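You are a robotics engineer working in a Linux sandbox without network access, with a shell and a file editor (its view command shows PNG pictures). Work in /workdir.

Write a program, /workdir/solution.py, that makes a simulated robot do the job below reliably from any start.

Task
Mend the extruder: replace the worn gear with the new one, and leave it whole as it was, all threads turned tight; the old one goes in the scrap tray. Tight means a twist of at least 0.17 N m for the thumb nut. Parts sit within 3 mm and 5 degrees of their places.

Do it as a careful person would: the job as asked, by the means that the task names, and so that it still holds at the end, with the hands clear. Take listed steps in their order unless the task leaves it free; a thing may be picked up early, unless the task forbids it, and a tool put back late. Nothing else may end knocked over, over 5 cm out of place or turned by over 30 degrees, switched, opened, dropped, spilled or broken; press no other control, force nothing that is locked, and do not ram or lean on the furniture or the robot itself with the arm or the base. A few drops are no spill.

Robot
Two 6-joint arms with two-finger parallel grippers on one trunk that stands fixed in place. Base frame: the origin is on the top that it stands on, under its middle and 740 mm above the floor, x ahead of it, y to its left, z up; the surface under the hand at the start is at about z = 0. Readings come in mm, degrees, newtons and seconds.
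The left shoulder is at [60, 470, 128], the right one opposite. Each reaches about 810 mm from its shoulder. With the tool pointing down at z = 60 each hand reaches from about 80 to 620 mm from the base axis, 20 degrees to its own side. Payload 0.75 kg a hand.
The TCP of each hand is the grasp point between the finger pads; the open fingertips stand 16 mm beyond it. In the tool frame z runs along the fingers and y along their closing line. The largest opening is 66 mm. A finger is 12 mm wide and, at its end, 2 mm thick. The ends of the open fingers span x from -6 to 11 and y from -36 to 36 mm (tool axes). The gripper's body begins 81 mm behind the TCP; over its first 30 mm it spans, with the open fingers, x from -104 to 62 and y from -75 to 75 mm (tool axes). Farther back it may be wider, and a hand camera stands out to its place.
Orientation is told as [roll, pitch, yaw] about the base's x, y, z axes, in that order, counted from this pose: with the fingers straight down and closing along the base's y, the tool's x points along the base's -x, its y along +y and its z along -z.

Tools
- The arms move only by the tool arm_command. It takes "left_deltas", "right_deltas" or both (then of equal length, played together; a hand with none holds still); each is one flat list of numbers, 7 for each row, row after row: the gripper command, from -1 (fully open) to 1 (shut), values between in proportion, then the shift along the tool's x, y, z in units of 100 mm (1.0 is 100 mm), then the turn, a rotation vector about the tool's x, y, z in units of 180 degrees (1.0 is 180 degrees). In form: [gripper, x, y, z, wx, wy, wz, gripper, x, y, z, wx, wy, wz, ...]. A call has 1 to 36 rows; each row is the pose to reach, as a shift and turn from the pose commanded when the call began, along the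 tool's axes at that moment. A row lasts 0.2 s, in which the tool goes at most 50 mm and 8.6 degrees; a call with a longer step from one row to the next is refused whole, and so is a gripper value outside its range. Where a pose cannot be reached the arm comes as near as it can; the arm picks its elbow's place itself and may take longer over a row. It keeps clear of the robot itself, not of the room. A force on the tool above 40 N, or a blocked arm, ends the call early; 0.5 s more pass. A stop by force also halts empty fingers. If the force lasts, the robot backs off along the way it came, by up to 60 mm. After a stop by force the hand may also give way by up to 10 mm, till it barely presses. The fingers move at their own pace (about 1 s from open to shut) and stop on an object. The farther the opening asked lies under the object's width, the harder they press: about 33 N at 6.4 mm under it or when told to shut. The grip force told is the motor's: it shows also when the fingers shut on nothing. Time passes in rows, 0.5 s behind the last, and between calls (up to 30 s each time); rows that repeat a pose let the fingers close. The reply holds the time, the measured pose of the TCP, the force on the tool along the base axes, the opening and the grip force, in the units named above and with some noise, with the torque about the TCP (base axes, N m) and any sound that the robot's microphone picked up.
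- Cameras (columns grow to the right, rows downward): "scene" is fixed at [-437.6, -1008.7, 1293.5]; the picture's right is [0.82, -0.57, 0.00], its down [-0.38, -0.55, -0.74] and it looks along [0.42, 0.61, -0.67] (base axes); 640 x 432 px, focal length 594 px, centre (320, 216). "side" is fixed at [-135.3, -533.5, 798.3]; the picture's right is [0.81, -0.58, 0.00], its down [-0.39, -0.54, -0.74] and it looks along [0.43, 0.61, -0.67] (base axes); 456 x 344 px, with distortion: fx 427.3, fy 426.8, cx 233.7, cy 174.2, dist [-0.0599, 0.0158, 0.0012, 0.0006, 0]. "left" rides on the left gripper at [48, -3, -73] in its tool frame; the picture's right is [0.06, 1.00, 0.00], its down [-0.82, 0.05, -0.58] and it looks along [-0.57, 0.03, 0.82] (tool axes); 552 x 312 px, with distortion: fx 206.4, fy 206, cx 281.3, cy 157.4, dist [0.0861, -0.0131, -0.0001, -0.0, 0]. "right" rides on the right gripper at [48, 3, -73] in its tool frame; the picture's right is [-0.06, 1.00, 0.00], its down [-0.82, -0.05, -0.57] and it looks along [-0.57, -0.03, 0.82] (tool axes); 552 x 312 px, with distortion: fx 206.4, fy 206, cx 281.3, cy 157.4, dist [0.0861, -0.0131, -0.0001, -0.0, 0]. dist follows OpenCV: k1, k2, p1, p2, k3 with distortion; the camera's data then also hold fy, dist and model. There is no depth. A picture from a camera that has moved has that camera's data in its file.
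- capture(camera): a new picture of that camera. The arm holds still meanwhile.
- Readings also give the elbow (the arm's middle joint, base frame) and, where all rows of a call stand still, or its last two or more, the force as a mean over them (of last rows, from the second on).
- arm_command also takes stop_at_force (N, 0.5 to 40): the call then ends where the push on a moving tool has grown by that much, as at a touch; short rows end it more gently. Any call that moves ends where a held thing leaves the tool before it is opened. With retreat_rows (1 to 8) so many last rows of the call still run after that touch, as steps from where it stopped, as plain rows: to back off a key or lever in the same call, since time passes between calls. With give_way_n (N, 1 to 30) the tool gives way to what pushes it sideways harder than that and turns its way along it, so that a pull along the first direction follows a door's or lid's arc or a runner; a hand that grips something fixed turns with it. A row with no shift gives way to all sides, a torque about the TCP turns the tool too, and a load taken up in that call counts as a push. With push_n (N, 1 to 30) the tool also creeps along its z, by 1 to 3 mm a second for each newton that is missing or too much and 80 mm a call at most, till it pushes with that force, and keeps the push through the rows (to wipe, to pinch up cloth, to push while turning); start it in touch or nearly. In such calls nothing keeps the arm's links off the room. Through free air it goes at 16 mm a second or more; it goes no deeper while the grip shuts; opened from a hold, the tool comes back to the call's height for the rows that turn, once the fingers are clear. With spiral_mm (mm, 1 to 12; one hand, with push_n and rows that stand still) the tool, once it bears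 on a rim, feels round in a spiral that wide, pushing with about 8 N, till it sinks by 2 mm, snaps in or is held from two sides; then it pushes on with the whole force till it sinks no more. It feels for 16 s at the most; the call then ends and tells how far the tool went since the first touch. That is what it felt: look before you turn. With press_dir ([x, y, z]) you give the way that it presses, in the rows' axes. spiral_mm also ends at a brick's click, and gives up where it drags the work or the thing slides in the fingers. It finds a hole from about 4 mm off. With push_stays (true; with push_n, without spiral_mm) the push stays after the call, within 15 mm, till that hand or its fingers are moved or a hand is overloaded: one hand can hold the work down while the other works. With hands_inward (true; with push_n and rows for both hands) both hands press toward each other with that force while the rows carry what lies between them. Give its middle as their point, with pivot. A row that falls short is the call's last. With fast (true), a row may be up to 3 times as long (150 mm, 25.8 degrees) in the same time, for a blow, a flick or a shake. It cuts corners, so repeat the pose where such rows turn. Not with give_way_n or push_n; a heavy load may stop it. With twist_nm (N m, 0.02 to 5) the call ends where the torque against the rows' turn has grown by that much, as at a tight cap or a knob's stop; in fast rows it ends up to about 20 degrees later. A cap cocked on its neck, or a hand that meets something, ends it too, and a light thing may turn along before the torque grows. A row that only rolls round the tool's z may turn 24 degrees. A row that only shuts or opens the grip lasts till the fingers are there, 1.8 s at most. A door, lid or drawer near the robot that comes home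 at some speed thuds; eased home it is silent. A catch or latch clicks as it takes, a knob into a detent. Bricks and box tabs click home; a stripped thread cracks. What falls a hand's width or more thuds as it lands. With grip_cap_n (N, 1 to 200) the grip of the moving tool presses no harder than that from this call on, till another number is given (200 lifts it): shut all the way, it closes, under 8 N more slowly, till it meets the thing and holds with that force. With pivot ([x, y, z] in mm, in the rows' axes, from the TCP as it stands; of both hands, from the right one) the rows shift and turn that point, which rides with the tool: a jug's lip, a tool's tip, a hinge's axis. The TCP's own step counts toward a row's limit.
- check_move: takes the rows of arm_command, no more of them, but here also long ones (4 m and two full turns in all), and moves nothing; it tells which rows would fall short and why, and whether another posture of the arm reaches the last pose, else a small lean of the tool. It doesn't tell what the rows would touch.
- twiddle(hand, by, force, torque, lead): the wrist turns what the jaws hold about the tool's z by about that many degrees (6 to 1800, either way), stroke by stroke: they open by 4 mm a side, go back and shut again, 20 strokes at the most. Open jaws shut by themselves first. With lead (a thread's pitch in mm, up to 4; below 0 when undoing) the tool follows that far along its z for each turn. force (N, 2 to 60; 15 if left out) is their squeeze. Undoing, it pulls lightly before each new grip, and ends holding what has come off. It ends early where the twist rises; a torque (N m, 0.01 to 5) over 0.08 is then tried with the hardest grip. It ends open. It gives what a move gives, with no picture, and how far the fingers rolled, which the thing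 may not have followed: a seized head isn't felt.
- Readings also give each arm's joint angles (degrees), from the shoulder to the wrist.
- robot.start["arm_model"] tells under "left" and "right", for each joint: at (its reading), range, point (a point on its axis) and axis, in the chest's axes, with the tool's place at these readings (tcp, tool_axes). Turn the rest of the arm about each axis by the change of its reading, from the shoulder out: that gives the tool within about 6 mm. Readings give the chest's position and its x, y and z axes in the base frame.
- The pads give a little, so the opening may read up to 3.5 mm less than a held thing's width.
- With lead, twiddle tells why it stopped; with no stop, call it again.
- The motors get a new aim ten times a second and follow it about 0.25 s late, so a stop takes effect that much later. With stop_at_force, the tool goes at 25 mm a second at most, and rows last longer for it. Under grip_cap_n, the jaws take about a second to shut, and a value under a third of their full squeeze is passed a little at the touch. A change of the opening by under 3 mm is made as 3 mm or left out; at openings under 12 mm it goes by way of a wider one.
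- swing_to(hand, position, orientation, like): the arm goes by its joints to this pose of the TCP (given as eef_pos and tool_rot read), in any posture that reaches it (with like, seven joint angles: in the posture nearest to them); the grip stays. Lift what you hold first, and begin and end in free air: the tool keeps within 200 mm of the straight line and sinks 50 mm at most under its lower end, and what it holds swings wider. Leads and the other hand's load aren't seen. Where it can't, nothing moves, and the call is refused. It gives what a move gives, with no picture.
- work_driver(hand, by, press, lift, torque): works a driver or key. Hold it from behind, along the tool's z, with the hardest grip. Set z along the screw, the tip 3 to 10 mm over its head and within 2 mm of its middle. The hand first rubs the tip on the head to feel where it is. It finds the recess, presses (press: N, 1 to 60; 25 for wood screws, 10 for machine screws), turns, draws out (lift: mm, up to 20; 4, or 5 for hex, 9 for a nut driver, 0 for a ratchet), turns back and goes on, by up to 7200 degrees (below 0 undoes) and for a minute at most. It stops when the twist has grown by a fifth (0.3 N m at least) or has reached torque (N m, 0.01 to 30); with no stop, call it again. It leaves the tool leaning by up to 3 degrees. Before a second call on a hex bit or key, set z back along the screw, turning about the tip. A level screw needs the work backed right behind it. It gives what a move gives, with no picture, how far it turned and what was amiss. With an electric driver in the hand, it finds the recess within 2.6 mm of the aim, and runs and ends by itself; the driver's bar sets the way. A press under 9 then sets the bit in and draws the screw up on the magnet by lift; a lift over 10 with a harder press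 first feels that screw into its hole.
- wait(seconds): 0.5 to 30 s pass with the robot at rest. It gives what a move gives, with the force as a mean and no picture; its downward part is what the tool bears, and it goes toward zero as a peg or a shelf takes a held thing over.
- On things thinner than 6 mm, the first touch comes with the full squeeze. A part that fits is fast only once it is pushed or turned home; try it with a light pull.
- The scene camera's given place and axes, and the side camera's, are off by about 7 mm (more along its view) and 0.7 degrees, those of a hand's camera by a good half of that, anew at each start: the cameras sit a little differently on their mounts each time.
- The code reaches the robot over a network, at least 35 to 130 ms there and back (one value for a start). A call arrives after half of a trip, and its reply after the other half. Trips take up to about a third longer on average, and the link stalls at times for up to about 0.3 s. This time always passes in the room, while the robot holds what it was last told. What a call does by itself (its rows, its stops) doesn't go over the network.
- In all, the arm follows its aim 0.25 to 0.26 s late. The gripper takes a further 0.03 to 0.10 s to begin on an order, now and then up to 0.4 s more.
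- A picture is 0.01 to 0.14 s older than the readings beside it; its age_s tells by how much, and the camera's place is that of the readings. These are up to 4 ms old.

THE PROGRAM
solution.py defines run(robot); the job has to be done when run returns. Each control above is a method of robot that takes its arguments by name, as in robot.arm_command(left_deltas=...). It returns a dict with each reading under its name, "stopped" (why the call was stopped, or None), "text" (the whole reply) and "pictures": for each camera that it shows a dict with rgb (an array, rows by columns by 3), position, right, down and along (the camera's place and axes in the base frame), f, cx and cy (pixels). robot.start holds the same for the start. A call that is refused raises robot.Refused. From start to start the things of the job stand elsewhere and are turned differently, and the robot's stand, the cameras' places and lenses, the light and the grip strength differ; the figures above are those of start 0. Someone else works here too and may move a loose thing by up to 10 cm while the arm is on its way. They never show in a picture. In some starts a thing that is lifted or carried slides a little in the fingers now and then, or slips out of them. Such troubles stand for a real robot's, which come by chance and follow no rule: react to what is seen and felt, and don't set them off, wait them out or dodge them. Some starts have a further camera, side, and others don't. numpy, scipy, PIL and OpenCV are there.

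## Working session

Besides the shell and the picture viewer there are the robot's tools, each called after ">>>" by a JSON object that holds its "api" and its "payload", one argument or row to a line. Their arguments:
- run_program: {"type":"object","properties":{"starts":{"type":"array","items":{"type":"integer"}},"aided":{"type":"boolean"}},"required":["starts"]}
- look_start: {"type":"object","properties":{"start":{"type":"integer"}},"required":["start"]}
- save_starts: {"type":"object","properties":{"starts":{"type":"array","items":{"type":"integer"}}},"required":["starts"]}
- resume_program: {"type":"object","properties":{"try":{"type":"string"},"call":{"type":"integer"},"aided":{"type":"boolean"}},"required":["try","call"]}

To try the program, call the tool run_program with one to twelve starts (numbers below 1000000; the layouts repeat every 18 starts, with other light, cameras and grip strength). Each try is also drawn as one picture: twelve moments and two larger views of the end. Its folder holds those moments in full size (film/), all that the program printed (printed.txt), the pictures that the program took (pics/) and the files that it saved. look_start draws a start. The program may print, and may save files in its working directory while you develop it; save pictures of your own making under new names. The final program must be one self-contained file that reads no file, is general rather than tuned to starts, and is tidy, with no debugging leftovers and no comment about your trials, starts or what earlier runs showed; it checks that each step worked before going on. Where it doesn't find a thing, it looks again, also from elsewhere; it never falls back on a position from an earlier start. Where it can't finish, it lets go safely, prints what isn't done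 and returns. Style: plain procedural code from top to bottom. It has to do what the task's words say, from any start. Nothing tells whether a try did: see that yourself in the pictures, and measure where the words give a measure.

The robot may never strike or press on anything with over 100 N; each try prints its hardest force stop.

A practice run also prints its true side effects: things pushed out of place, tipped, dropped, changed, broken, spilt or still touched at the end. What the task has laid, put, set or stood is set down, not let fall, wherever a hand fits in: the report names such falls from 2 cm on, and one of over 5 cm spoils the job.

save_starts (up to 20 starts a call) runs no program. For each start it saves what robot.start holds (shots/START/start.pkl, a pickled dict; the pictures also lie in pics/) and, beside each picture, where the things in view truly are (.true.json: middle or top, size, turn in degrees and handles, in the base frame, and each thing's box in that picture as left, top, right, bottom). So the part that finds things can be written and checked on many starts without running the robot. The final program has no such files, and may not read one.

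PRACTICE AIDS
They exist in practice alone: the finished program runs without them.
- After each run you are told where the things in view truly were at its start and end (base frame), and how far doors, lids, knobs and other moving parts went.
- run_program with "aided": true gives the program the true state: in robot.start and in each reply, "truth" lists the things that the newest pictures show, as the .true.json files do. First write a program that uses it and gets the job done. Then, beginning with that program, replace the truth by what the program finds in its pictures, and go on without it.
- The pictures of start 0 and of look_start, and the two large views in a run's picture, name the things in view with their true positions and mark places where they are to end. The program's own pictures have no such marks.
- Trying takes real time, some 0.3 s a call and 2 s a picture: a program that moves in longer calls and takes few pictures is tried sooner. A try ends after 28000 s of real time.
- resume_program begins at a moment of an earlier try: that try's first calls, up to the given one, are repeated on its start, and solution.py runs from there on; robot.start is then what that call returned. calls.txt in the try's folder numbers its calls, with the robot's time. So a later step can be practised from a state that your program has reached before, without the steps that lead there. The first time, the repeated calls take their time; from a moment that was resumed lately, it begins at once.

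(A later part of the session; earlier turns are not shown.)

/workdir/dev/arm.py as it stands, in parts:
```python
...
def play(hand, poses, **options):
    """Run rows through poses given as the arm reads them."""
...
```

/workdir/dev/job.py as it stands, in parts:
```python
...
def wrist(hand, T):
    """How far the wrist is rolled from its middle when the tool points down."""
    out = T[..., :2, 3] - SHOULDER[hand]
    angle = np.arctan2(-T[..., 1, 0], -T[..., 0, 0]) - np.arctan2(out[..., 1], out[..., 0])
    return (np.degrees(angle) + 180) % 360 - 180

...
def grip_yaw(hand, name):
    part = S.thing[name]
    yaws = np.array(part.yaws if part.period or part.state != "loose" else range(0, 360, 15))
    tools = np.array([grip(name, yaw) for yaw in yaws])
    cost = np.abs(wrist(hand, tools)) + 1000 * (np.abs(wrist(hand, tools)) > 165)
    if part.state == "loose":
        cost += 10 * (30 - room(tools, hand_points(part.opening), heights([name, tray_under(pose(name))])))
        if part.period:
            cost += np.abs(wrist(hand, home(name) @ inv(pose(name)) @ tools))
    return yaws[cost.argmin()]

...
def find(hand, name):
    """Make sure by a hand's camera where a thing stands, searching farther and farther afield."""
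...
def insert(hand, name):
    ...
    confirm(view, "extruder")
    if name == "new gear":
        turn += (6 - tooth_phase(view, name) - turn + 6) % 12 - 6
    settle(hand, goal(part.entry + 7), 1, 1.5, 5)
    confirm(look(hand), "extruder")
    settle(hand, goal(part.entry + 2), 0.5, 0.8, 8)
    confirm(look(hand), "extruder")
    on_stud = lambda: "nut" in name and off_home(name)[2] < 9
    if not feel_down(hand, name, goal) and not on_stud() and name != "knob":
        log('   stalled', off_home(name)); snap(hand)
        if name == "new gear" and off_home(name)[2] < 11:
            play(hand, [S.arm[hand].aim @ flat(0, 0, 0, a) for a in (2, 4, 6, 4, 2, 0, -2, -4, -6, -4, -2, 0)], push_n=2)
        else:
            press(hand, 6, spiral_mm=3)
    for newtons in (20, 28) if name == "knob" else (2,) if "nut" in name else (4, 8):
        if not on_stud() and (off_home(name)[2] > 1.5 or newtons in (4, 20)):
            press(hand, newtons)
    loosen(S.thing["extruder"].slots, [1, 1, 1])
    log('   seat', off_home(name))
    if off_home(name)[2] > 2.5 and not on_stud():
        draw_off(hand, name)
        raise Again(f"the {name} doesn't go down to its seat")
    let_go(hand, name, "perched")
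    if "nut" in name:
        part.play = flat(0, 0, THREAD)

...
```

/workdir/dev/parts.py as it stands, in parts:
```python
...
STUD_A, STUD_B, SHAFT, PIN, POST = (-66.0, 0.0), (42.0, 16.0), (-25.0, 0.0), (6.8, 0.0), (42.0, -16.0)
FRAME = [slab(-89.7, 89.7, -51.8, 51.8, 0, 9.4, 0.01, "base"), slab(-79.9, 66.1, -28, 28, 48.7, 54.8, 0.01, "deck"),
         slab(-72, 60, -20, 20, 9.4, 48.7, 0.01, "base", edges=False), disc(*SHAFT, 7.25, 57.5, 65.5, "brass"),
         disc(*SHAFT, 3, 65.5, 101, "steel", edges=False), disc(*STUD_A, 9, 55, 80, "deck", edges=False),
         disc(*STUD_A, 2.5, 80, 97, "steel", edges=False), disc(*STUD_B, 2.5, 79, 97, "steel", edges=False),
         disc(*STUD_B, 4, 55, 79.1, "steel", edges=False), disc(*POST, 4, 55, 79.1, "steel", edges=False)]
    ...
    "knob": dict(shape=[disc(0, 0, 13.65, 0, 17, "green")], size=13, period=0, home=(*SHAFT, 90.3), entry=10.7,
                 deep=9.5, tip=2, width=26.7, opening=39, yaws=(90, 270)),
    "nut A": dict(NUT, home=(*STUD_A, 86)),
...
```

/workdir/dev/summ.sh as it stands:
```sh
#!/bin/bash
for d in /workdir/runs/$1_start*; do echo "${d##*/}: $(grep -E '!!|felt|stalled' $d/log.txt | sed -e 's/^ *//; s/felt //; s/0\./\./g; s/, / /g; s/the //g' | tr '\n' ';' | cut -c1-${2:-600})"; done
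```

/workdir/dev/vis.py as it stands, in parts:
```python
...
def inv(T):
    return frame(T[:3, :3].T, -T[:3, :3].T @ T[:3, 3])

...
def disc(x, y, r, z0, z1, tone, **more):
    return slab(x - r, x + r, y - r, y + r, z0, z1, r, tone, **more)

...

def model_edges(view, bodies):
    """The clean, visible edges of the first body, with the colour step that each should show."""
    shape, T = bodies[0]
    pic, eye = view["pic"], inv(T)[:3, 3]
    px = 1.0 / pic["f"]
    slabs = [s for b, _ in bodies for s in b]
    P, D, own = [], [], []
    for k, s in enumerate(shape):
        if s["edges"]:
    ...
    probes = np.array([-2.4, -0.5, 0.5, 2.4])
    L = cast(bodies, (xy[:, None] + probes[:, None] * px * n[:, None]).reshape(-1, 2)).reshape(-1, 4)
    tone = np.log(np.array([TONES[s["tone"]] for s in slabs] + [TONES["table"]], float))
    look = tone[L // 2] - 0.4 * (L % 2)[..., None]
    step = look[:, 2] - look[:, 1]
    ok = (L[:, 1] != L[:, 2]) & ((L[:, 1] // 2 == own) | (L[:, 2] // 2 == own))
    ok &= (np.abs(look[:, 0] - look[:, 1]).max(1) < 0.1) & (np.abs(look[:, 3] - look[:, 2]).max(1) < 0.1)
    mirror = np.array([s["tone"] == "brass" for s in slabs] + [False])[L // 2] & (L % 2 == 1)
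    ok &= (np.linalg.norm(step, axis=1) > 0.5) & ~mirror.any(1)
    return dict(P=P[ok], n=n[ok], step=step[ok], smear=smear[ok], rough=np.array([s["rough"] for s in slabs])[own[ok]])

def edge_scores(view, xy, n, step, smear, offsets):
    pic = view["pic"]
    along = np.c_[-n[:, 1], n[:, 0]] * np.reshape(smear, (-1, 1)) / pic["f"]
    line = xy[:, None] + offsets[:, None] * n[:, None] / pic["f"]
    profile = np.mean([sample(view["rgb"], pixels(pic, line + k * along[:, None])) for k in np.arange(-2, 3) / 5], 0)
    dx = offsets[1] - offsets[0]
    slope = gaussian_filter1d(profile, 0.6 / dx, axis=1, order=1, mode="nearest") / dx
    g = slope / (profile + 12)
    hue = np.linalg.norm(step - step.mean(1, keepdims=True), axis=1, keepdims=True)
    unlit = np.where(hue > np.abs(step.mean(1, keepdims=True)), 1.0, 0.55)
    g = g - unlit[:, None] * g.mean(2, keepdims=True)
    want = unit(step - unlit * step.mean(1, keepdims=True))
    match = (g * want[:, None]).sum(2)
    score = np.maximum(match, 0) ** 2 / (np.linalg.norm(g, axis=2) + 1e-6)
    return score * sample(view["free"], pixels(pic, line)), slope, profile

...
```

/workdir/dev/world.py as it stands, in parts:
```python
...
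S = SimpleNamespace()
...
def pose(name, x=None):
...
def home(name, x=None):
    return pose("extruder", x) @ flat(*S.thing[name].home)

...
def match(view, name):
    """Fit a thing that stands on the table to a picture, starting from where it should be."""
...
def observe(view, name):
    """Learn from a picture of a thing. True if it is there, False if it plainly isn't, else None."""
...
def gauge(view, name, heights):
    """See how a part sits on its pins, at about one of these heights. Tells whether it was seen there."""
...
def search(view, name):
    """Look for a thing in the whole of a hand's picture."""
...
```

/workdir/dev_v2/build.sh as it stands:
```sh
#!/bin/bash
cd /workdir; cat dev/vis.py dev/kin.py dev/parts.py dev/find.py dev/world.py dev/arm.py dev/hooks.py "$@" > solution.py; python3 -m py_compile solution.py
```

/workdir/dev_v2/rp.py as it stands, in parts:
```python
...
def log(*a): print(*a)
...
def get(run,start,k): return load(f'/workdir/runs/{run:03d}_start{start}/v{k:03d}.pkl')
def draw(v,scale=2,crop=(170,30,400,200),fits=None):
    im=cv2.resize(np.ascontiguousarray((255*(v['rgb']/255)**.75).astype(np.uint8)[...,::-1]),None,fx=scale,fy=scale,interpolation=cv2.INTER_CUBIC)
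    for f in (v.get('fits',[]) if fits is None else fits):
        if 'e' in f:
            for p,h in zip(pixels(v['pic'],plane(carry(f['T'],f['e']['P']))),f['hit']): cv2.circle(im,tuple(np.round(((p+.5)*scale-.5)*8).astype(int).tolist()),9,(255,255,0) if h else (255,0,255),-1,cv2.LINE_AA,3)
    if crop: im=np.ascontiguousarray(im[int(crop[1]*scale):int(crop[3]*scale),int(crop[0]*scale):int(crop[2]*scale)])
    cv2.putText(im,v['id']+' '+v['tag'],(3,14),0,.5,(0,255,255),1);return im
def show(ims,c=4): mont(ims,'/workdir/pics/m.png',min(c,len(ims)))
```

View /workdir/pics/m.png

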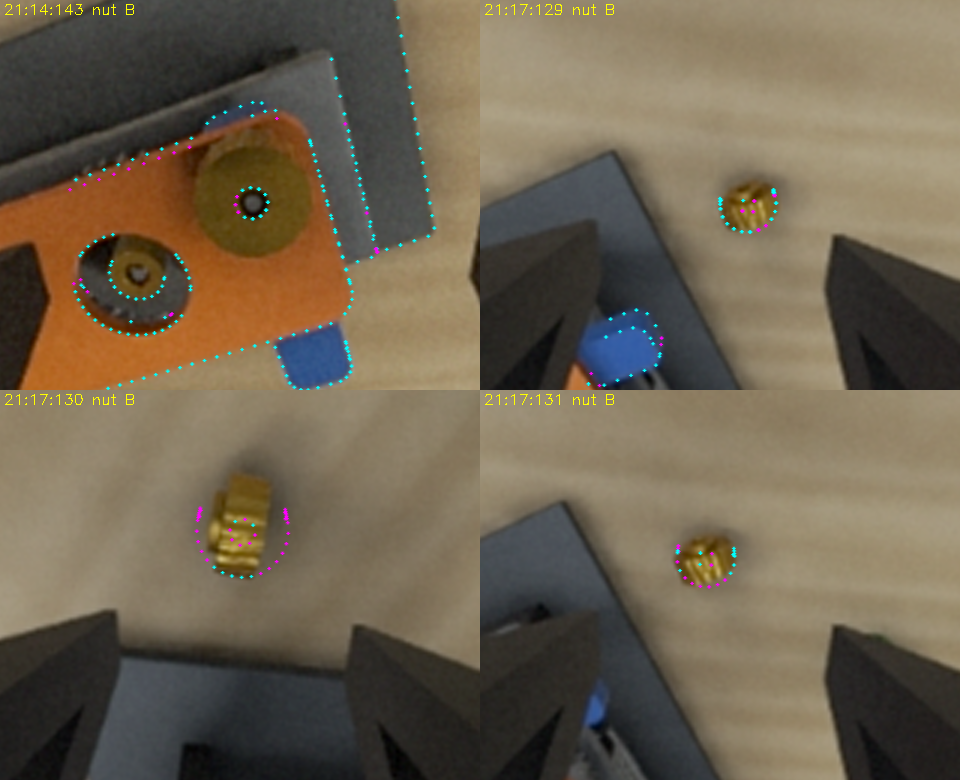

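```bash
cd /workdir && for s in 6 7 8 9 10 12 16 11 13 15; do echo "$s: $(awk '/== put_on_nutB/,0' runs/021_start$s/log.txt | grep -E '^   at|^   seat' | sed 's/^ *//; s/at //' | tr -s ' ' | tr '\n' ' ')"; done; echo; grep -B32 -m1 "cover doesn't go" runs/021_start16/log.txt | grep -v 'ok good' | cut -c1-130; grep -B8 -A14 -m1 "cover slipped" runs/021_start9/log.txt | cut -c1-130
```

```text
6: [-0.3 -2. 12.1] [-0.3 -0.2 10.1] [ 0. -0.1 8.6] se[0.3 0. 0.2] 
7: [ 0.8 0.2 11.9] [-0.1 -0.4 9.2] se[-0. 0.3 -0.6] 
8: [-0.1 0.6 11.6] [-0.3 -0.2 10.7] [-0.3 -0.3 9.6] [-0.3 0.1 7.5] se[ 0.2 0.3 -0.2] 
9: [ 1. 0.3 12.8] [-0.1 -0.7 11.2] [ 0.3 -1.3 10. ] [ 0.3 -1.3 10. ] [1.6 0.3 9.9] [1.6 0.3 9.9] [-0.6 0.4 9.5] se[ 0.1 0.3 -0.2] 
10: [-0. -0.4 9.7] [ 0.1 -0. 8.7] se[ 0.6 0.2 -1. ] 
12: [0. 1. 9.9] [0.1 0.9 9.9] [0. 0.3 9.8] [-0.3 0. 9.6] [-0.1 -0. 6.8] se[-0.1 -0.2 -0.3] 
16: [ 0.1 -0.6 10.9] [0.2 0.1 9.3] se[ 0.3 -0. -1.4] 
11: [-0.3 -0.1 10.2] [0.7 0.1 9.8] [0.7 0.1 9.9] [0.7 0.1 9.9] [0.7 0.1 9.9] [0.7 0.2 9.8] se[ 3.2 -0.2 6.5] [-1.7 0.9 9.8] [0.2 0.8 9.4] se[0.3 0.5 5.5] [ 0.4 0.2 11.6] [-0.2 0.3 10.7] [-0.3 0.3 9.5] [-0. 0.3 9.1] se[-0.5 0.2 -0.3] 
13: [-1.5 1.1 11.1] [-1.4 0.4 10.3] [ 0.7 -0.2 9.8] [0.9 0.2 9.3] se[1.6 2.3 8.4] [ 0.2 0.3 13. ] [ 0.1 -0.1 10.7] [-0.6 -0.1 8. ] se[-0.4 0.3 -0.7] 
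15: [-0.7 -0.1 11.2] [-0.3 0.1 9. ] se[0.1 0.7 7.1] [-0.3 -0.2 9.2] se[-0.3 -0.1 -0.4] 

671.5 l [ -9.5  -0.9 110.4] F [ 0.5 -1.   3.3] Mz 0.05 q6 -22 w 51.1   
672.7 l [ -8.6  -0.5 108.5] F [0.5 0.5 4.7] Mz 0.02 q6 -22 w 51.1   
   hold [-0.  -0.   0.1] [-0.3 -0.6 -0.2]
674.4 l [ -9.   -0.8 103.6] F [ 0.9 -1.3  3.3] Mz -0.01 q6 -21 w 51.1   
675.6 l [ -9.3  -1.  102.8] F [-1.3  1.1  3.6] Mz 0.01 q6 -21 w 51.1   
676.9 l [ -9.3  -0.8 102.8] F [-2.1  2.9 -3.8] Mz 0.08 q6 -21 w 51.1   
678.1 l [ -9.5   0.7 103. ] F [ 0.6 -2.7 -2.6] Mz 0.02 q6 -22 w 51.1   
679.3 l [ -9.6   0.8 103.1] F [ 2.9 -4.3 -0.3] Mz 0.03 q6 -22 w 51.1   
680.6 l [ -7.6   0.5 103.7] F [ 4.5 -7.6 -0.4] Mz 0.06 q6 -21 w 51.1   
681.8 l [ -9.2  -0.2 103.2] F [ 3.7 -5.8 -0.2] Mz 0.07 q6 -21 w 51.1   
   hold [ 0.  -0.   0.1] [-0.3 -0.5 -0.2]
683.4 l [ -9.3  -0.5 102.3] F [-0.1 -2.3  2.9] Mz 0.0 q6 -22 w 51.1   
   at [-0.3 -0.5 22. ]
684.7 l [-9.8 -0.4 99.3] F [-0.4 -1.1  4.1] Mz 0.02 q6 -22 w 51.1   
   at [-0.8 -0.4 19. ]
685.9 l [-9.3  0.3 97.2] F [ 0.8 -0.9  2.8] Mz 0.01 q6 -22 w 51.1   
   at [-0.3  0.2 16.9]
687.2 l [-9.5  0.  95.1] F [-0.3 -0.2  4.6] Mz 0.01 q6 -22 w 51.1   
   at [-0.5 -0.  14.8]
688.4 l [-8.9  0.2 93. ] F [ 1.3 -1.8  2.8] Mz 0.05 q6 -21 w 51.1   
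   at [ 0.1  0.1 12.6]
690.6 l [-8.6  0.7 83. ] F [ 1.5 -1.4 10. ] Mz 0.05 q6 -21 w 51.1 {'push_n': 4}  
692.9 l [-8.5  0.8 83. ] F [-0.9 -0.6 12.4] Mz 0.08 q6 -21 w 51.1 {'push_n': 8}  
   seat [0.5 0.7 2.6]
695.1 l [-9.6 -1.2 87.8] F [ 1.5 -4.6 -7.7] Mz 0.03 q6 -21 w 51.1   
697.3 l [-10.4  -1.6 102.5] F [ 1.4 -2.6 -5.1] Mz 0.03 q6 -21 w 51.1   
698.6 l [ -9.9  -1.5 107.1] F [ 1.1 -1.6 -6.5] Mz 0.04 q6 -21 w 51.1   
!! the cover doesn't go down to its seat
663.0 l [-128.  -108.3    0.1] F [ 0.1  0.6 -4.6] Mz 0.07 q6 -77 w 65.9   
664.2 l [-127.9 -108.6    0.2] F [ 0.4  1.3 -4.1] Mz 0.02 q6 -77 w 65.9   
665.9 l [-127.2 -109.1    0.4] F [-0.4  2.7  0.2] Mz 0.05 q6 -77 w 51.1   
667.7 l [-128.9 -109.9   20.7] F [ 1.3 -0.1 -8.9] Mz 0.05 q6 -77 w 51.1   
  v99 cover ok good 0.95 n 182 sur 0.6 d [ 0.5 -0.   0.   0.   0.1 -0. ]
   hold [-0.5 -0.  -0. ] [-0.   0.1  0. ]
669.2 l [-129.7 -110.1   34.4] F [-0.1 -2.1 -8.1] Mz 0.03 q6 -77 w 51.1   
671.6 l [-99.  -82.1  51.6] F [ 0.8 -0.3  0.8] Mz 0.03 q6 -63 w 0.0  stopped in row 6 (left hand): the held thing left the tool; t
!! the cover slipped out of the fingers
== again_671 671.6
672.6 l [-99.  -82.1  51.6] F [0.3 0.  0.8] Mz 0.04 q6 -63 w 11.9   
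673.8 l [-99.  -82.1  51.5] F [0.2 0.7 0.4] Mz 0.04 q6 -63 w 37.1   
675.0 r [468.6 -44.5 250.4] F [-0.8 -0.9  0.2] Mz 0.03 q6 34 w 55.4   
677.6 l [-101.1  -82.8  122.7] F [ 1.3 -2.5 -5.8] Mz 0.01 q6 -63 w 37.1   
678.6 l [-100.6  -82.6  127.9] F [ 0.2 -2.5 -6.2] Mz 0.01 q6 -63 w 37.1   
683.3 l [-104.1 -115.4  170.8] F [-0.7 -1.2 -5.9] Mz -0.02 q6 76 w 37.1   
  v100 extruder ok good 0.90 n 96 sur 0.7 d [-0.2  0.6 -0.1  0.  -0.   0.1]
  v100 cover NO good 0.29 n 5 sur 0.4 d [ 0.   0.   4.  -0.7  0.2 -0. ]
   play [0. 0. 0.] [0. 0. 0.]
  v100 cover ok good 1.00 n 117 sur 0.3 d [-1.7  0.6 -0.2  0.  -0.   0.6]
  v100 cover ok good 0.84 n 95 sur 0.3 d [ 1.7 -0.6 -0.2 -0.   0.   0.6]
  v100 cover NO good 0.51 n 24 sur 0.5 d [-3.4 -1.9  0.1 -0.  -0.   0.7]
  v100 cover NO good 0.53 n 18 sur 0.4 d [ 0.5  1.9  0.2 -0.   0.   0.8]
```

```bash
cd /workdir && grep -A48 -m1 "cover doesn't go" runs/021_start16/log.txt | grep -E 'at \[|seat|push|play|hold' | cut -c1-130; for s in 6 7 8 9 10 11 12 13 14 15 16 17; do echo "$s: $(grep -E '^   seat' runs/021_start$s/log.txt | sed 's/^ *//; s/seat //' | tr -s ' ' | tr '\n' ' ')"; done; grep -B12 -A5 stalled runs/021_start13/log.txt | grep -v 'ok good'| cut -c1-150
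```

```text
!! the cover doesn't go down to its seat
   hold [-0.1 -0.   2.7] [-0.  -0.6 -0.1]
   hold [ 0.  -0.1  2.5] [-0.  -0.5 -0.2]
   hold [-0.  -0.   2.6] [-0.  -0.5 -0.2]
   at [ 1.4 -0.1 22.2]
   at [ 0.7 -0.2 20.9]
   at [-0.4 -0.8 19.1]
   at [-0.6  0.6 17.2]
   at [-0.3  1.  15.1]
   at [ 0.1 -0.3 13.1]
   at [-0.4 -0.6 11. ]
720.2 l [-9.2 -0.3 83. ] F [-0.4 -0.4  4.5] Mz 0.02 q6 -21 w 51.1 {'push_n': 4}  
   seat [-0.2 -0.3  0.1]
   play [-0.7 -0.5  0.4] [ 0.3  0.5 -0. ]
6: [-0.9 0.1 -0.4] [ 0. -0.2 0.2] [ 0. -0.3 -1.1] [0.2 0.3 5.4] [-0.2 -0. 6.5] [0.3 0. 0.2] 
7: [ 0.3 -0. -0.7] [ 0.6 0.4 -0.3] [ 1.2 0.6 -0.1] [ 0.2 -0.1 7.3] [-0.4 -0.1 5.7] [-0. 0.3 -0.6] 
8: [ 0.2 -0.5 -0.6] [ 0.1 -0.3 -0.3] [-0.4 0.6 0.3] [ 0. -0.3 5.6] [-0.2 -0.6 7. ] [ 0.2 0.3 -0.2] 
9: [ 0.2 -0.3 -0.8] [-0.3 0.6 -0.1] [-0.2 0.9 -0.3] [-0.1 -0.3 5.3] [0.2 0.1 6.7] [ 0.1 0.3 -0.2] 
10: [-0.4 -0.2 -0.9] [ 0.9 0.1 -0.4] [-0.5 0.1 0.5] [ 0.2 -0.3 5.7] [ 0.1 -0.5 7. ] [ 0.6 0.2 -1. ] 
11: [ 0.1 -0.2 -0.4] [ 0.2 -0.3 0.9] [ 0.8 -0.6 -0.5] [ 0.1 -0.2 5.9] [-0.5 -0.4 5.4] [ 3.2 -0.2 6.5] [0.3 0.5 5.5] [-0.5 0.2 -0.3] 
12: [ 0.1 0.3 -0.4] [0. 0. 0.1] [ 0. 0.8 -0.4] [ 0.2 -0.5 5.4] [ 0.1 -0.2 7.4] [-0.1 -0.2 -0.3] 
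13: [2.5 0.1 0.1] [-0.3 0.1 -0.1] [-0.4 0.6 0.2] [-0. -0.5 5.9] [-0.5 -0.6 6.5] [1.6 2.3 8.4] [-0.4 0.3 -0.7] 
14: [ 0.7 0.2 -0.6] [-0.6 0.3 -0.3] [0.1 0.7 0. ] [-0.1 -0.1 6.8] [ 0.1 -1. 7.5] 
15: [ 0.5 -0.2 -0.9] [-1. -0.3 -0.2] [ 0.4 0.1 -0.7] [-0.5 0.2 7.1] [ 0. -0.5 5.8] [0.1 0.7 7.1] [-0.3 -0.1 -0.4] 
16: [ 0.1 -0.6 -0.6] [ 0.5 0.2 -0.2] [0.5 0.7 2.6] [-0.2 -0.3 0.1] [-0.2 -0.1 7.3] [-0.2 -0.6 6.5] [ 0.3 -0. -1.4] 
17: [ 0.3 0. -0.6] [-0. -0.6 0.1] [0.8 1.4 0.3] [ 0.6 -0. 7.2] 
590.8 l [ 5.5 -0.4 87.3] F [ 8.5 -9.5  2.2] Mz 0.0 q6 -69 w 12.8   
   hold [-0.4 -0.1 -0.1] [ 0.1  1.1 -0. ]
592.2 l [ 5.7 -0.2 87.2] F [ 4.4 -3.6  3.1] Mz -0.06 q6 -69 w 12.8   
   at [-0.5 -0.2 20.4]
593.4 l [ 5.9  0.1 87.2] F [ 1.1 -0.4  6.3] Mz -0.05 q6 -69 w 12.8   
   at [-0.3  0.  20.4]
594.6 l [ 6.   0.2 87. ] F [-1.1  2.1  6.2] Mz -0.04 q6 -69 w 12.8   
   at [-0.1  0.2 20.2]
595.8 l [ 6.5  1.3 87.1] F [ 4.6 -4.   9.6] Mz 0.01 q6 -69 w 12.8   
   at [ 0.4  1.3 20.3]
   stalled [ 0.4  1.3 20.3]
605.3 l [ 8.5 -0.5 66.9] F [-0.8  1.1  1.1] Mz -0.05 q6 -68 w 12.8 {'push_n': 6, 'spiral_mm': 3} stopped in row 8 (left hand): it sank and bears again
607.4 l [ 8.5 -0.1 66.9] F [ 1.8 -1.6  6.7] Mz -0.02 q6 -68 w 12.8 {'push_n': 4}  
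   seat [2.5 0.1 0.1]
608.9 l [ 8.7 -0.1 66.9] F [-0.7  1.3  0. ] Mz -0.01 q6 -68 w 29.7   
```

```bash
cd /workdir/dev && for s in 13 14; do awk '/== scrap_worngear/,/== put_on_newgear/' ../runs/021_start$s/log.txt | grep 'extruder ok' | tail -n 4; done; python3 - <<'E'
from rp import *
import re
ims=[]
for r,s in ((20,4),(21,13)):
    L=open(f'/workdir/runs/{r:03d}_start{s}/log.txt').read()
    k=int(re.findall(r'v(\d+) extruder',L[:L.index('   phase')])[-1])
    for kk in (k,k+2):
        v=get(r,s,kk); ims.append(draw(v,1.6,(110,0,450,200),v['old']))
show(ims,2)
E
```

```text
  v84 extruder ok good 0.71 n 85 sur 1.9 d [-2.7 -0.7  0.  -0.2  0.1  0.2]
  v85 extruder ok good 0.68 n 83 sur 0.5 d [-0.   0.1  0.  -0.   0.   0. ]
  v86 extruder ok good 0.66 n 83 sur 0.3 d [-0.   0.   0.1  0.  -0.   0. ]
  v88 extruder ok good 0.90 n 141 sur 2.1 d [ 2.2 -0.   0.1  0.  -0.  -0.1]
  v84 extruder ok good 0.93 n 75 sur 1.4 d [-0.5 -0.3  0.8  0.1  0.1  0.1]
  v85 extruder ok good 0.94 n 80 sur 1.4 d [-0.   0.2  0.2  0.1  0.1 -0. ]
  v86 extruder ok good 0.91 n 83 sur 1.1 d [-0.   0.2  0.1  0.   0.   0.1]
  v88 extruder ok good 0.95 n 159 sur 0.8 d [ 0.7 -0.2  0.2  0.  -0.   0. ]
```

View /workdir/pics/m.png

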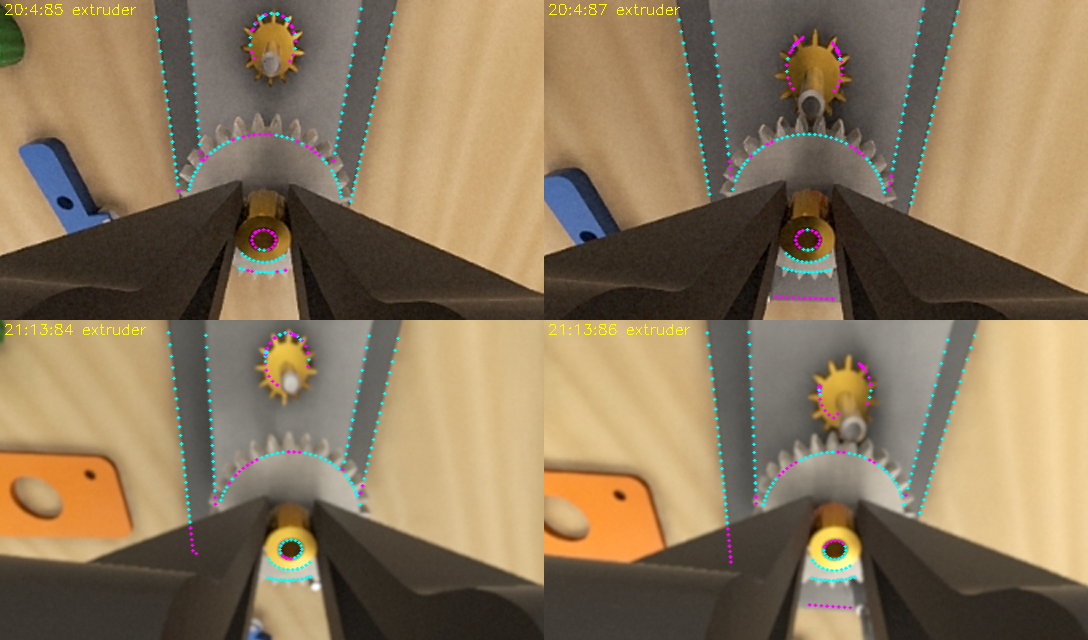

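```bash
cd /workdir/dev && cat > t20.py <<'E'
from rp import *
import re
base=list(FRAME)
variants={'old':base,
 'pitch':base[:3]+[disc(*SHAFT,7.25,57.5,65.5,"brass",pitch=3.8)]+base[4:],
 'top':base[:3]+[disc(*SHAFT,7.25,57.5,65.5,"brass",edges=False),disc(*SHAFT,3,101.1,101.1,"white")]+base[4:],
 'both':base[:3]+[disc(*SHAFT,7.25,57.5,65.5,"brass",pitch=3.8,rough=1.5),disc(*SHAFT,3,101.1,101.1,"white")]+base[4:],
 'none':base[:3]+[disc(*SHAFT,7.25,57.5,65.5,"brass",edges=False)]+base[4:]}
for r,s in [(20,4)]+[(21,s) for s in (6,7,8,9,10,11,12,13,14,15,16,17)]:
    L=open(f'/workdir/runs/{r:03d}_start{s}/log.txt').read()
    k=int(re.findall(r'v(\d+) extruder',L[:L.index('   phase')])[-1])
    seat=re.search(r'seat \[(.*?)\]',L[L.index('   phase'):]).group(1).split()
    out=f'{s:2d} seat {float(seat[0]):5.1f} '
    for name,F in variants.items():
        FRAME[:]=F; xs=[]
        for kk in (k,k+1,k+2):
            v=get(r,s,kk); old=[f for f in v['old']][-1]
            f=match(v,'extruder'); xs.append((inv(f['T'])[0,3]-inv(old['T'])[0,3]) if f['ok'] else np.nan)
        out+=f'| {name} '+' '.join(f'{x:4.1f}' for x in xs)
    print(out)
E
python3 t20.py
```

```text
 4 seat   2.7 | old  0.0 -0.0  0.0| pitch -2.1  0.0  0.0| top -1.2 -0.3 -0.2| both -2.1 -0.3 -0.1| none -1.9 -0.1  0.0
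 6 seat  -0.9 | old  0.0  0.0  0.0| pitch -0.1 -0.1 -0.1| top  0.7 -0.0  0.0| both  0.4 -0.1 -0.0| none  0.1  0.2  0.1
 7 seat   0.3 | old -0.0  0.0  0.0| pitch -0.1 -0.0 -0.1| top  0.0  0.1  0.1| both  0.0  0.1  0.0| none -0.1 -0.1 -0.0
 8 seat   0.2 | old  0.0  0.0  0.0| pitch  0.2 -0.2 -0.0| top -0.1 -0.1 -0.0| both -0.1 -0.1 -0.0| none -0.2 -0.0  0.1
 9 seat   0.2 | old  0.0  0.0  0.0| pitch -0.0 -0.0 -0.0| top  1.3 -0.3 -0.2| both  1.3 -0.3 -0.2| none  0.1 -0.0  0.0
10 seat  -0.4 | old  0.0  0.0  0.0| pitch  0.2 -0.0 -0.0| top  0.2  0.1 -0.0| both  0.1  0.1 -0.0| none  0.1 -0.1 -0.1
11 seat   0.1 | old -0.0  0.0  0.0| pitch  0.2 -0.0  0.0| top  1.2 -0.2 -0.2| both  1.2 -0.2 -0.1| none  1.2 -0.2  0.0
12 seat   0.1 | old  0.0 -0.0  0.0| pitch -0.1  0.0 -0.0| top -0.1 -0.0  0.2| both -0.0 -0.0  0.2| none -0.1  0.0  0.0
13 seat   2.5 | old  0.0  0.0  0.0| pitch -2.4 -0.0 -0.0| top -2.8  0.0 -0.2| both -2.2 -0.0 -0.3| none -2.4 -0.0 -0.0
14 seat   0.7 | old  0.0  0.0  0.0| pitch  0.0  0.0 -0.0| top -1.2  0.0 -0.0| both -1.2  0.0 -0.0| none  0.0  0.0 -0.0
15 seat   0.5 | old -0.0 -0.0  0.0| pitch -0.1 -0.0 -0.0| top -0.2 -0.2 -0.1| both -0.1 -0.0 -0.0| none  0.1 -0.1 -0.1
16 seat   0.1 | old -0.0  0.0  0.0| pitch  0.0 -0.1  0.0| top  1.3  0.2  0.0| both -0.1 -0.0 -0.0| none  0.1  0.2  0.0
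17 seat   0.3 | old  0.0  0.0  0.0| pitch  0.0  0.0  0.0| top  0.0  0.0 -0.0| both  0.0  0.0 -0.0| none  0.0  0.0 -0.0
```

```bash
cd /workdir && cat > dev/ed.py <<'E'
def sub(p,a,b,n=1):
    p='/workdir/dev/'+p; s=open(p).read(); assert s.count(a)>=1,(p,a)
    if n==1: assert s.count(a)==1,(p,a,s.count(a))
    open(p,'w').write(s.replace(a,b))
def between(p,a,b,new):
    p='/workdir/dev/'+p; s=open(p).read(); i=s.index(a); j=s.index(b,i+1) if b else len(s)
    open(p,'w').write(s[:i]+new+s[j:])
E
cd dev && cat > t21.py <<'E'
from rp import *
import re,sys
def log(*a): pass
src=open('vis.py').read()
res={}
for th in ('0.5','0.45'):
    i=src.index('def model_edges'); j=src.index('def edge_scores')
    exec(src[i:j].replace('axis=1) > 0.5) & ~mirror',f'axis=1) > {th}) & ~mirror'))
    import rp; rp.model_edges=model_edges; rp.log=log
    for s in (6,7,8,9,10,11,12,13,14,15,16):
        L=open(f'/workdir/runs/021_start{s}/log.txt').read()
        out=[]
        for nut in ('nut A','nut B'):
            end=L.find('== put_on_'+nut.replace(' ','')); end=end if end>0 else len(L)
            ks=[int(k) for k in re.findall(r'v(\d+) '+nut,L[:end])]
            for k in (ks[0],ks[-2],ks[-1]):
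                v=get(21,s,k); observe(v,'extruder'); gauge(v,nut,[0]); f=v['fits'][-1]
                out.append(f"{f['good']:.2f}/{f['count']:2d} {S.thing[nut].play[2,3]:4.1f}")
        print(th,s,' | '.join(out))
E
python3 t21.py
```

```text
0.5 6 0.71/24 -0.0 | 0.78/25  0.2 | 0.86/19 -0.0 | 0.69/11  0.0 | 0.69/27 -0.3 | 0.93/26 -0.2
0.5 7 0.76/22 -0.1 | 0.72/31 -0.1 | 1.00/26  0.1 | 0.56/10  0.0 | 0.79/23 -0.3 | 1.00/25  0.2
0.5 8 0.75/12 -0.3 | 0.78/25  0.1 | 0.92/22  0.3 | 0.78/21 -0.6 | 0.81/13 -1.0 | 1.00/13 -0.1
0.5 9 0.82/23 -0.6 | 0.74/23  0.2 | 0.95/21  0.0 | 0.44/ 7  0.0 | 0.80/24 -0.1 | 0.86/18  0.0
0.5 10 0.87/13 -1.1 | 0.81/25 -0.1 | 0.88/21 -0.1 | 0.71/10  0.0 | 0.79/19 -0.5 | 1.00/22 -0.3
0.5 11 0.74/26  0.3 | 0.74/29  0.4 | 0.88/21  0.4 | 0.68/13 -1.2 | 0.83/35  0.9 | 1.00/29  0.5
0.5 12 0.78/14 -0.8 | 0.78/28  0.1 | 1.00/22  0.7 | 0.68/21  0.1 | 0.68/13 -0.7 | 1.00/16  0.1
0.5 13 0.68/13 -0.8 | 0.74/26  0.3 | 0.83/20  0.4 | 0.68/19 -0.7 | 0.65/11  0.0 | 1.00/16  0.5
0.5 14 0.71/24  0.1 | 0.71/29 -0.0 | 1.00/24 -0.3 | 0.93/37  0.1 | 0.58/ 7  0.0 | 0.58/ 7  0.0
0.5 15 0.73/22 -0.6 | 0.87/33  0.3 | 1.00/26  0.7 | 0.98/47  0.0 | 0.95/20 -0.4 | 1.00/12 -0.5
0.5 16 0.79/26 -0.3 | 0.79/27 -0.1 | 0.83/20 -0.3 | 0.50/ 8  0.0 | 0.78/21 -0.4 | 1.00/28 -0.2
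0.45 6 0.73/41 -0.1 | 0.82/45  0.0 | 0.89/42  0.6 | 0.81/47 -0.3 | 0.71/40 -0.3 | 0.95/41 -0.4
0.45 7 0.71/40  0.4 | 0.74/43 -0.3 | 0.96/45  0.1 | 0.72/41 -0.2 | 0.88/44  0.1 | 1.00/45  0.6
0.45 8 0.81/47  0.2 | 0.79/42 -0.1 | 0.91/42  0.0 | 0.68/36 -0.1 | 0.76/41  0.0 | 0.97/38  0.4
0.45 9 0.71/41  0.5 | 0.79/38 -0.1 | 0.95/38  0.1 | 0.67/30  0.7 | 0.76/38  0.1 | 0.87/33  0.5
0.45 10 0.78/36  0.1 | 0.81/39 -0.2 | 0.91/39  0.2 | 0.72/38 -0.2 | 0.85/40 -0.3 | 1.00/40  0.1
0.45 11 0.79/41  0.3 | 0.78/42  0.4 | 0.91/39  0.2 | 0.77/44 -0.3 | 0.88/50  0.7 | 0.98/43  0.3
0.45 12 0.80/45  0.1 | 0.82/45  0.1 | 0.95/38  0.8 | 0.75/39 -0.1 | 0.76/45  0.3 | 1.00/40  0.6
0.45 13 0.73/45  0.0 | 0.81/47 -0.1 | 0.92/44 -0.0 | 0.60/34 -0.3 | 0.81/48  0.2 | 0.98/41  1.1
0.45 14 0.73/40  0.4 | 0.66/40 -0.1 | 0.98/43 -0.1 | 0.94/44  0.1 | 0.81/38  0.5 | 0.81/38  0.5
0.45 15 0.81/42 -0.0 | 0.86/50 -0.1 | 0.94/45  0.3 | 0.98/56 -0.1 | 0.72/39  0.6 | 0.93/42  0.6
0.45 16 0.67/40  0.4 | 0.75/43  0.1 | 0.88/42  0.6 | 0.56/34  0.9 | 0.84/42  0.2 | 1.00/48  0.2
```

```bash
cd /workdir/dev && python3 - <<'E'
from ed import *
sub('vis.py','axis=1) > 0.5) & ~mirror','axis=1) > 0.45) & ~mirror')
sub('parts.py','disc(*SHAFT, 7.25, 57.5, 65.5, "brass"),','\n         disc(*SHAFT, 7.25, 57.5, 65.5, "brass", pitch=3.8),')
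sub('parts.py','edges=False), \n','edges=False),\n')
sub('parts.py','deep=9.5, tip=2','deep=7.5, tip=2')
sub('job.py',' and not on_stud() and name != "knob":',' and not on_stud():')
sub('job.py','''    for newtons in (20, 28) if name == "knob"''','''    for newtons in (20, 25) if name == "knob"''')
sub('job.py','''        if part.period:
            cost += np.abs(wrist(hand, home(name) @ inv(pose(name)) @ tools))
''','''        cost += np.abs(wrist(hand, home(name) @ inv(pose(name)) @ tools)) if part.period else 0
        cost += 100 * ~np.isin(yaws, part.yaws) if name == "knob" else 0
''')
E
cd .. && dev/build.sh dev/job.py
```

```text
(no output)
```

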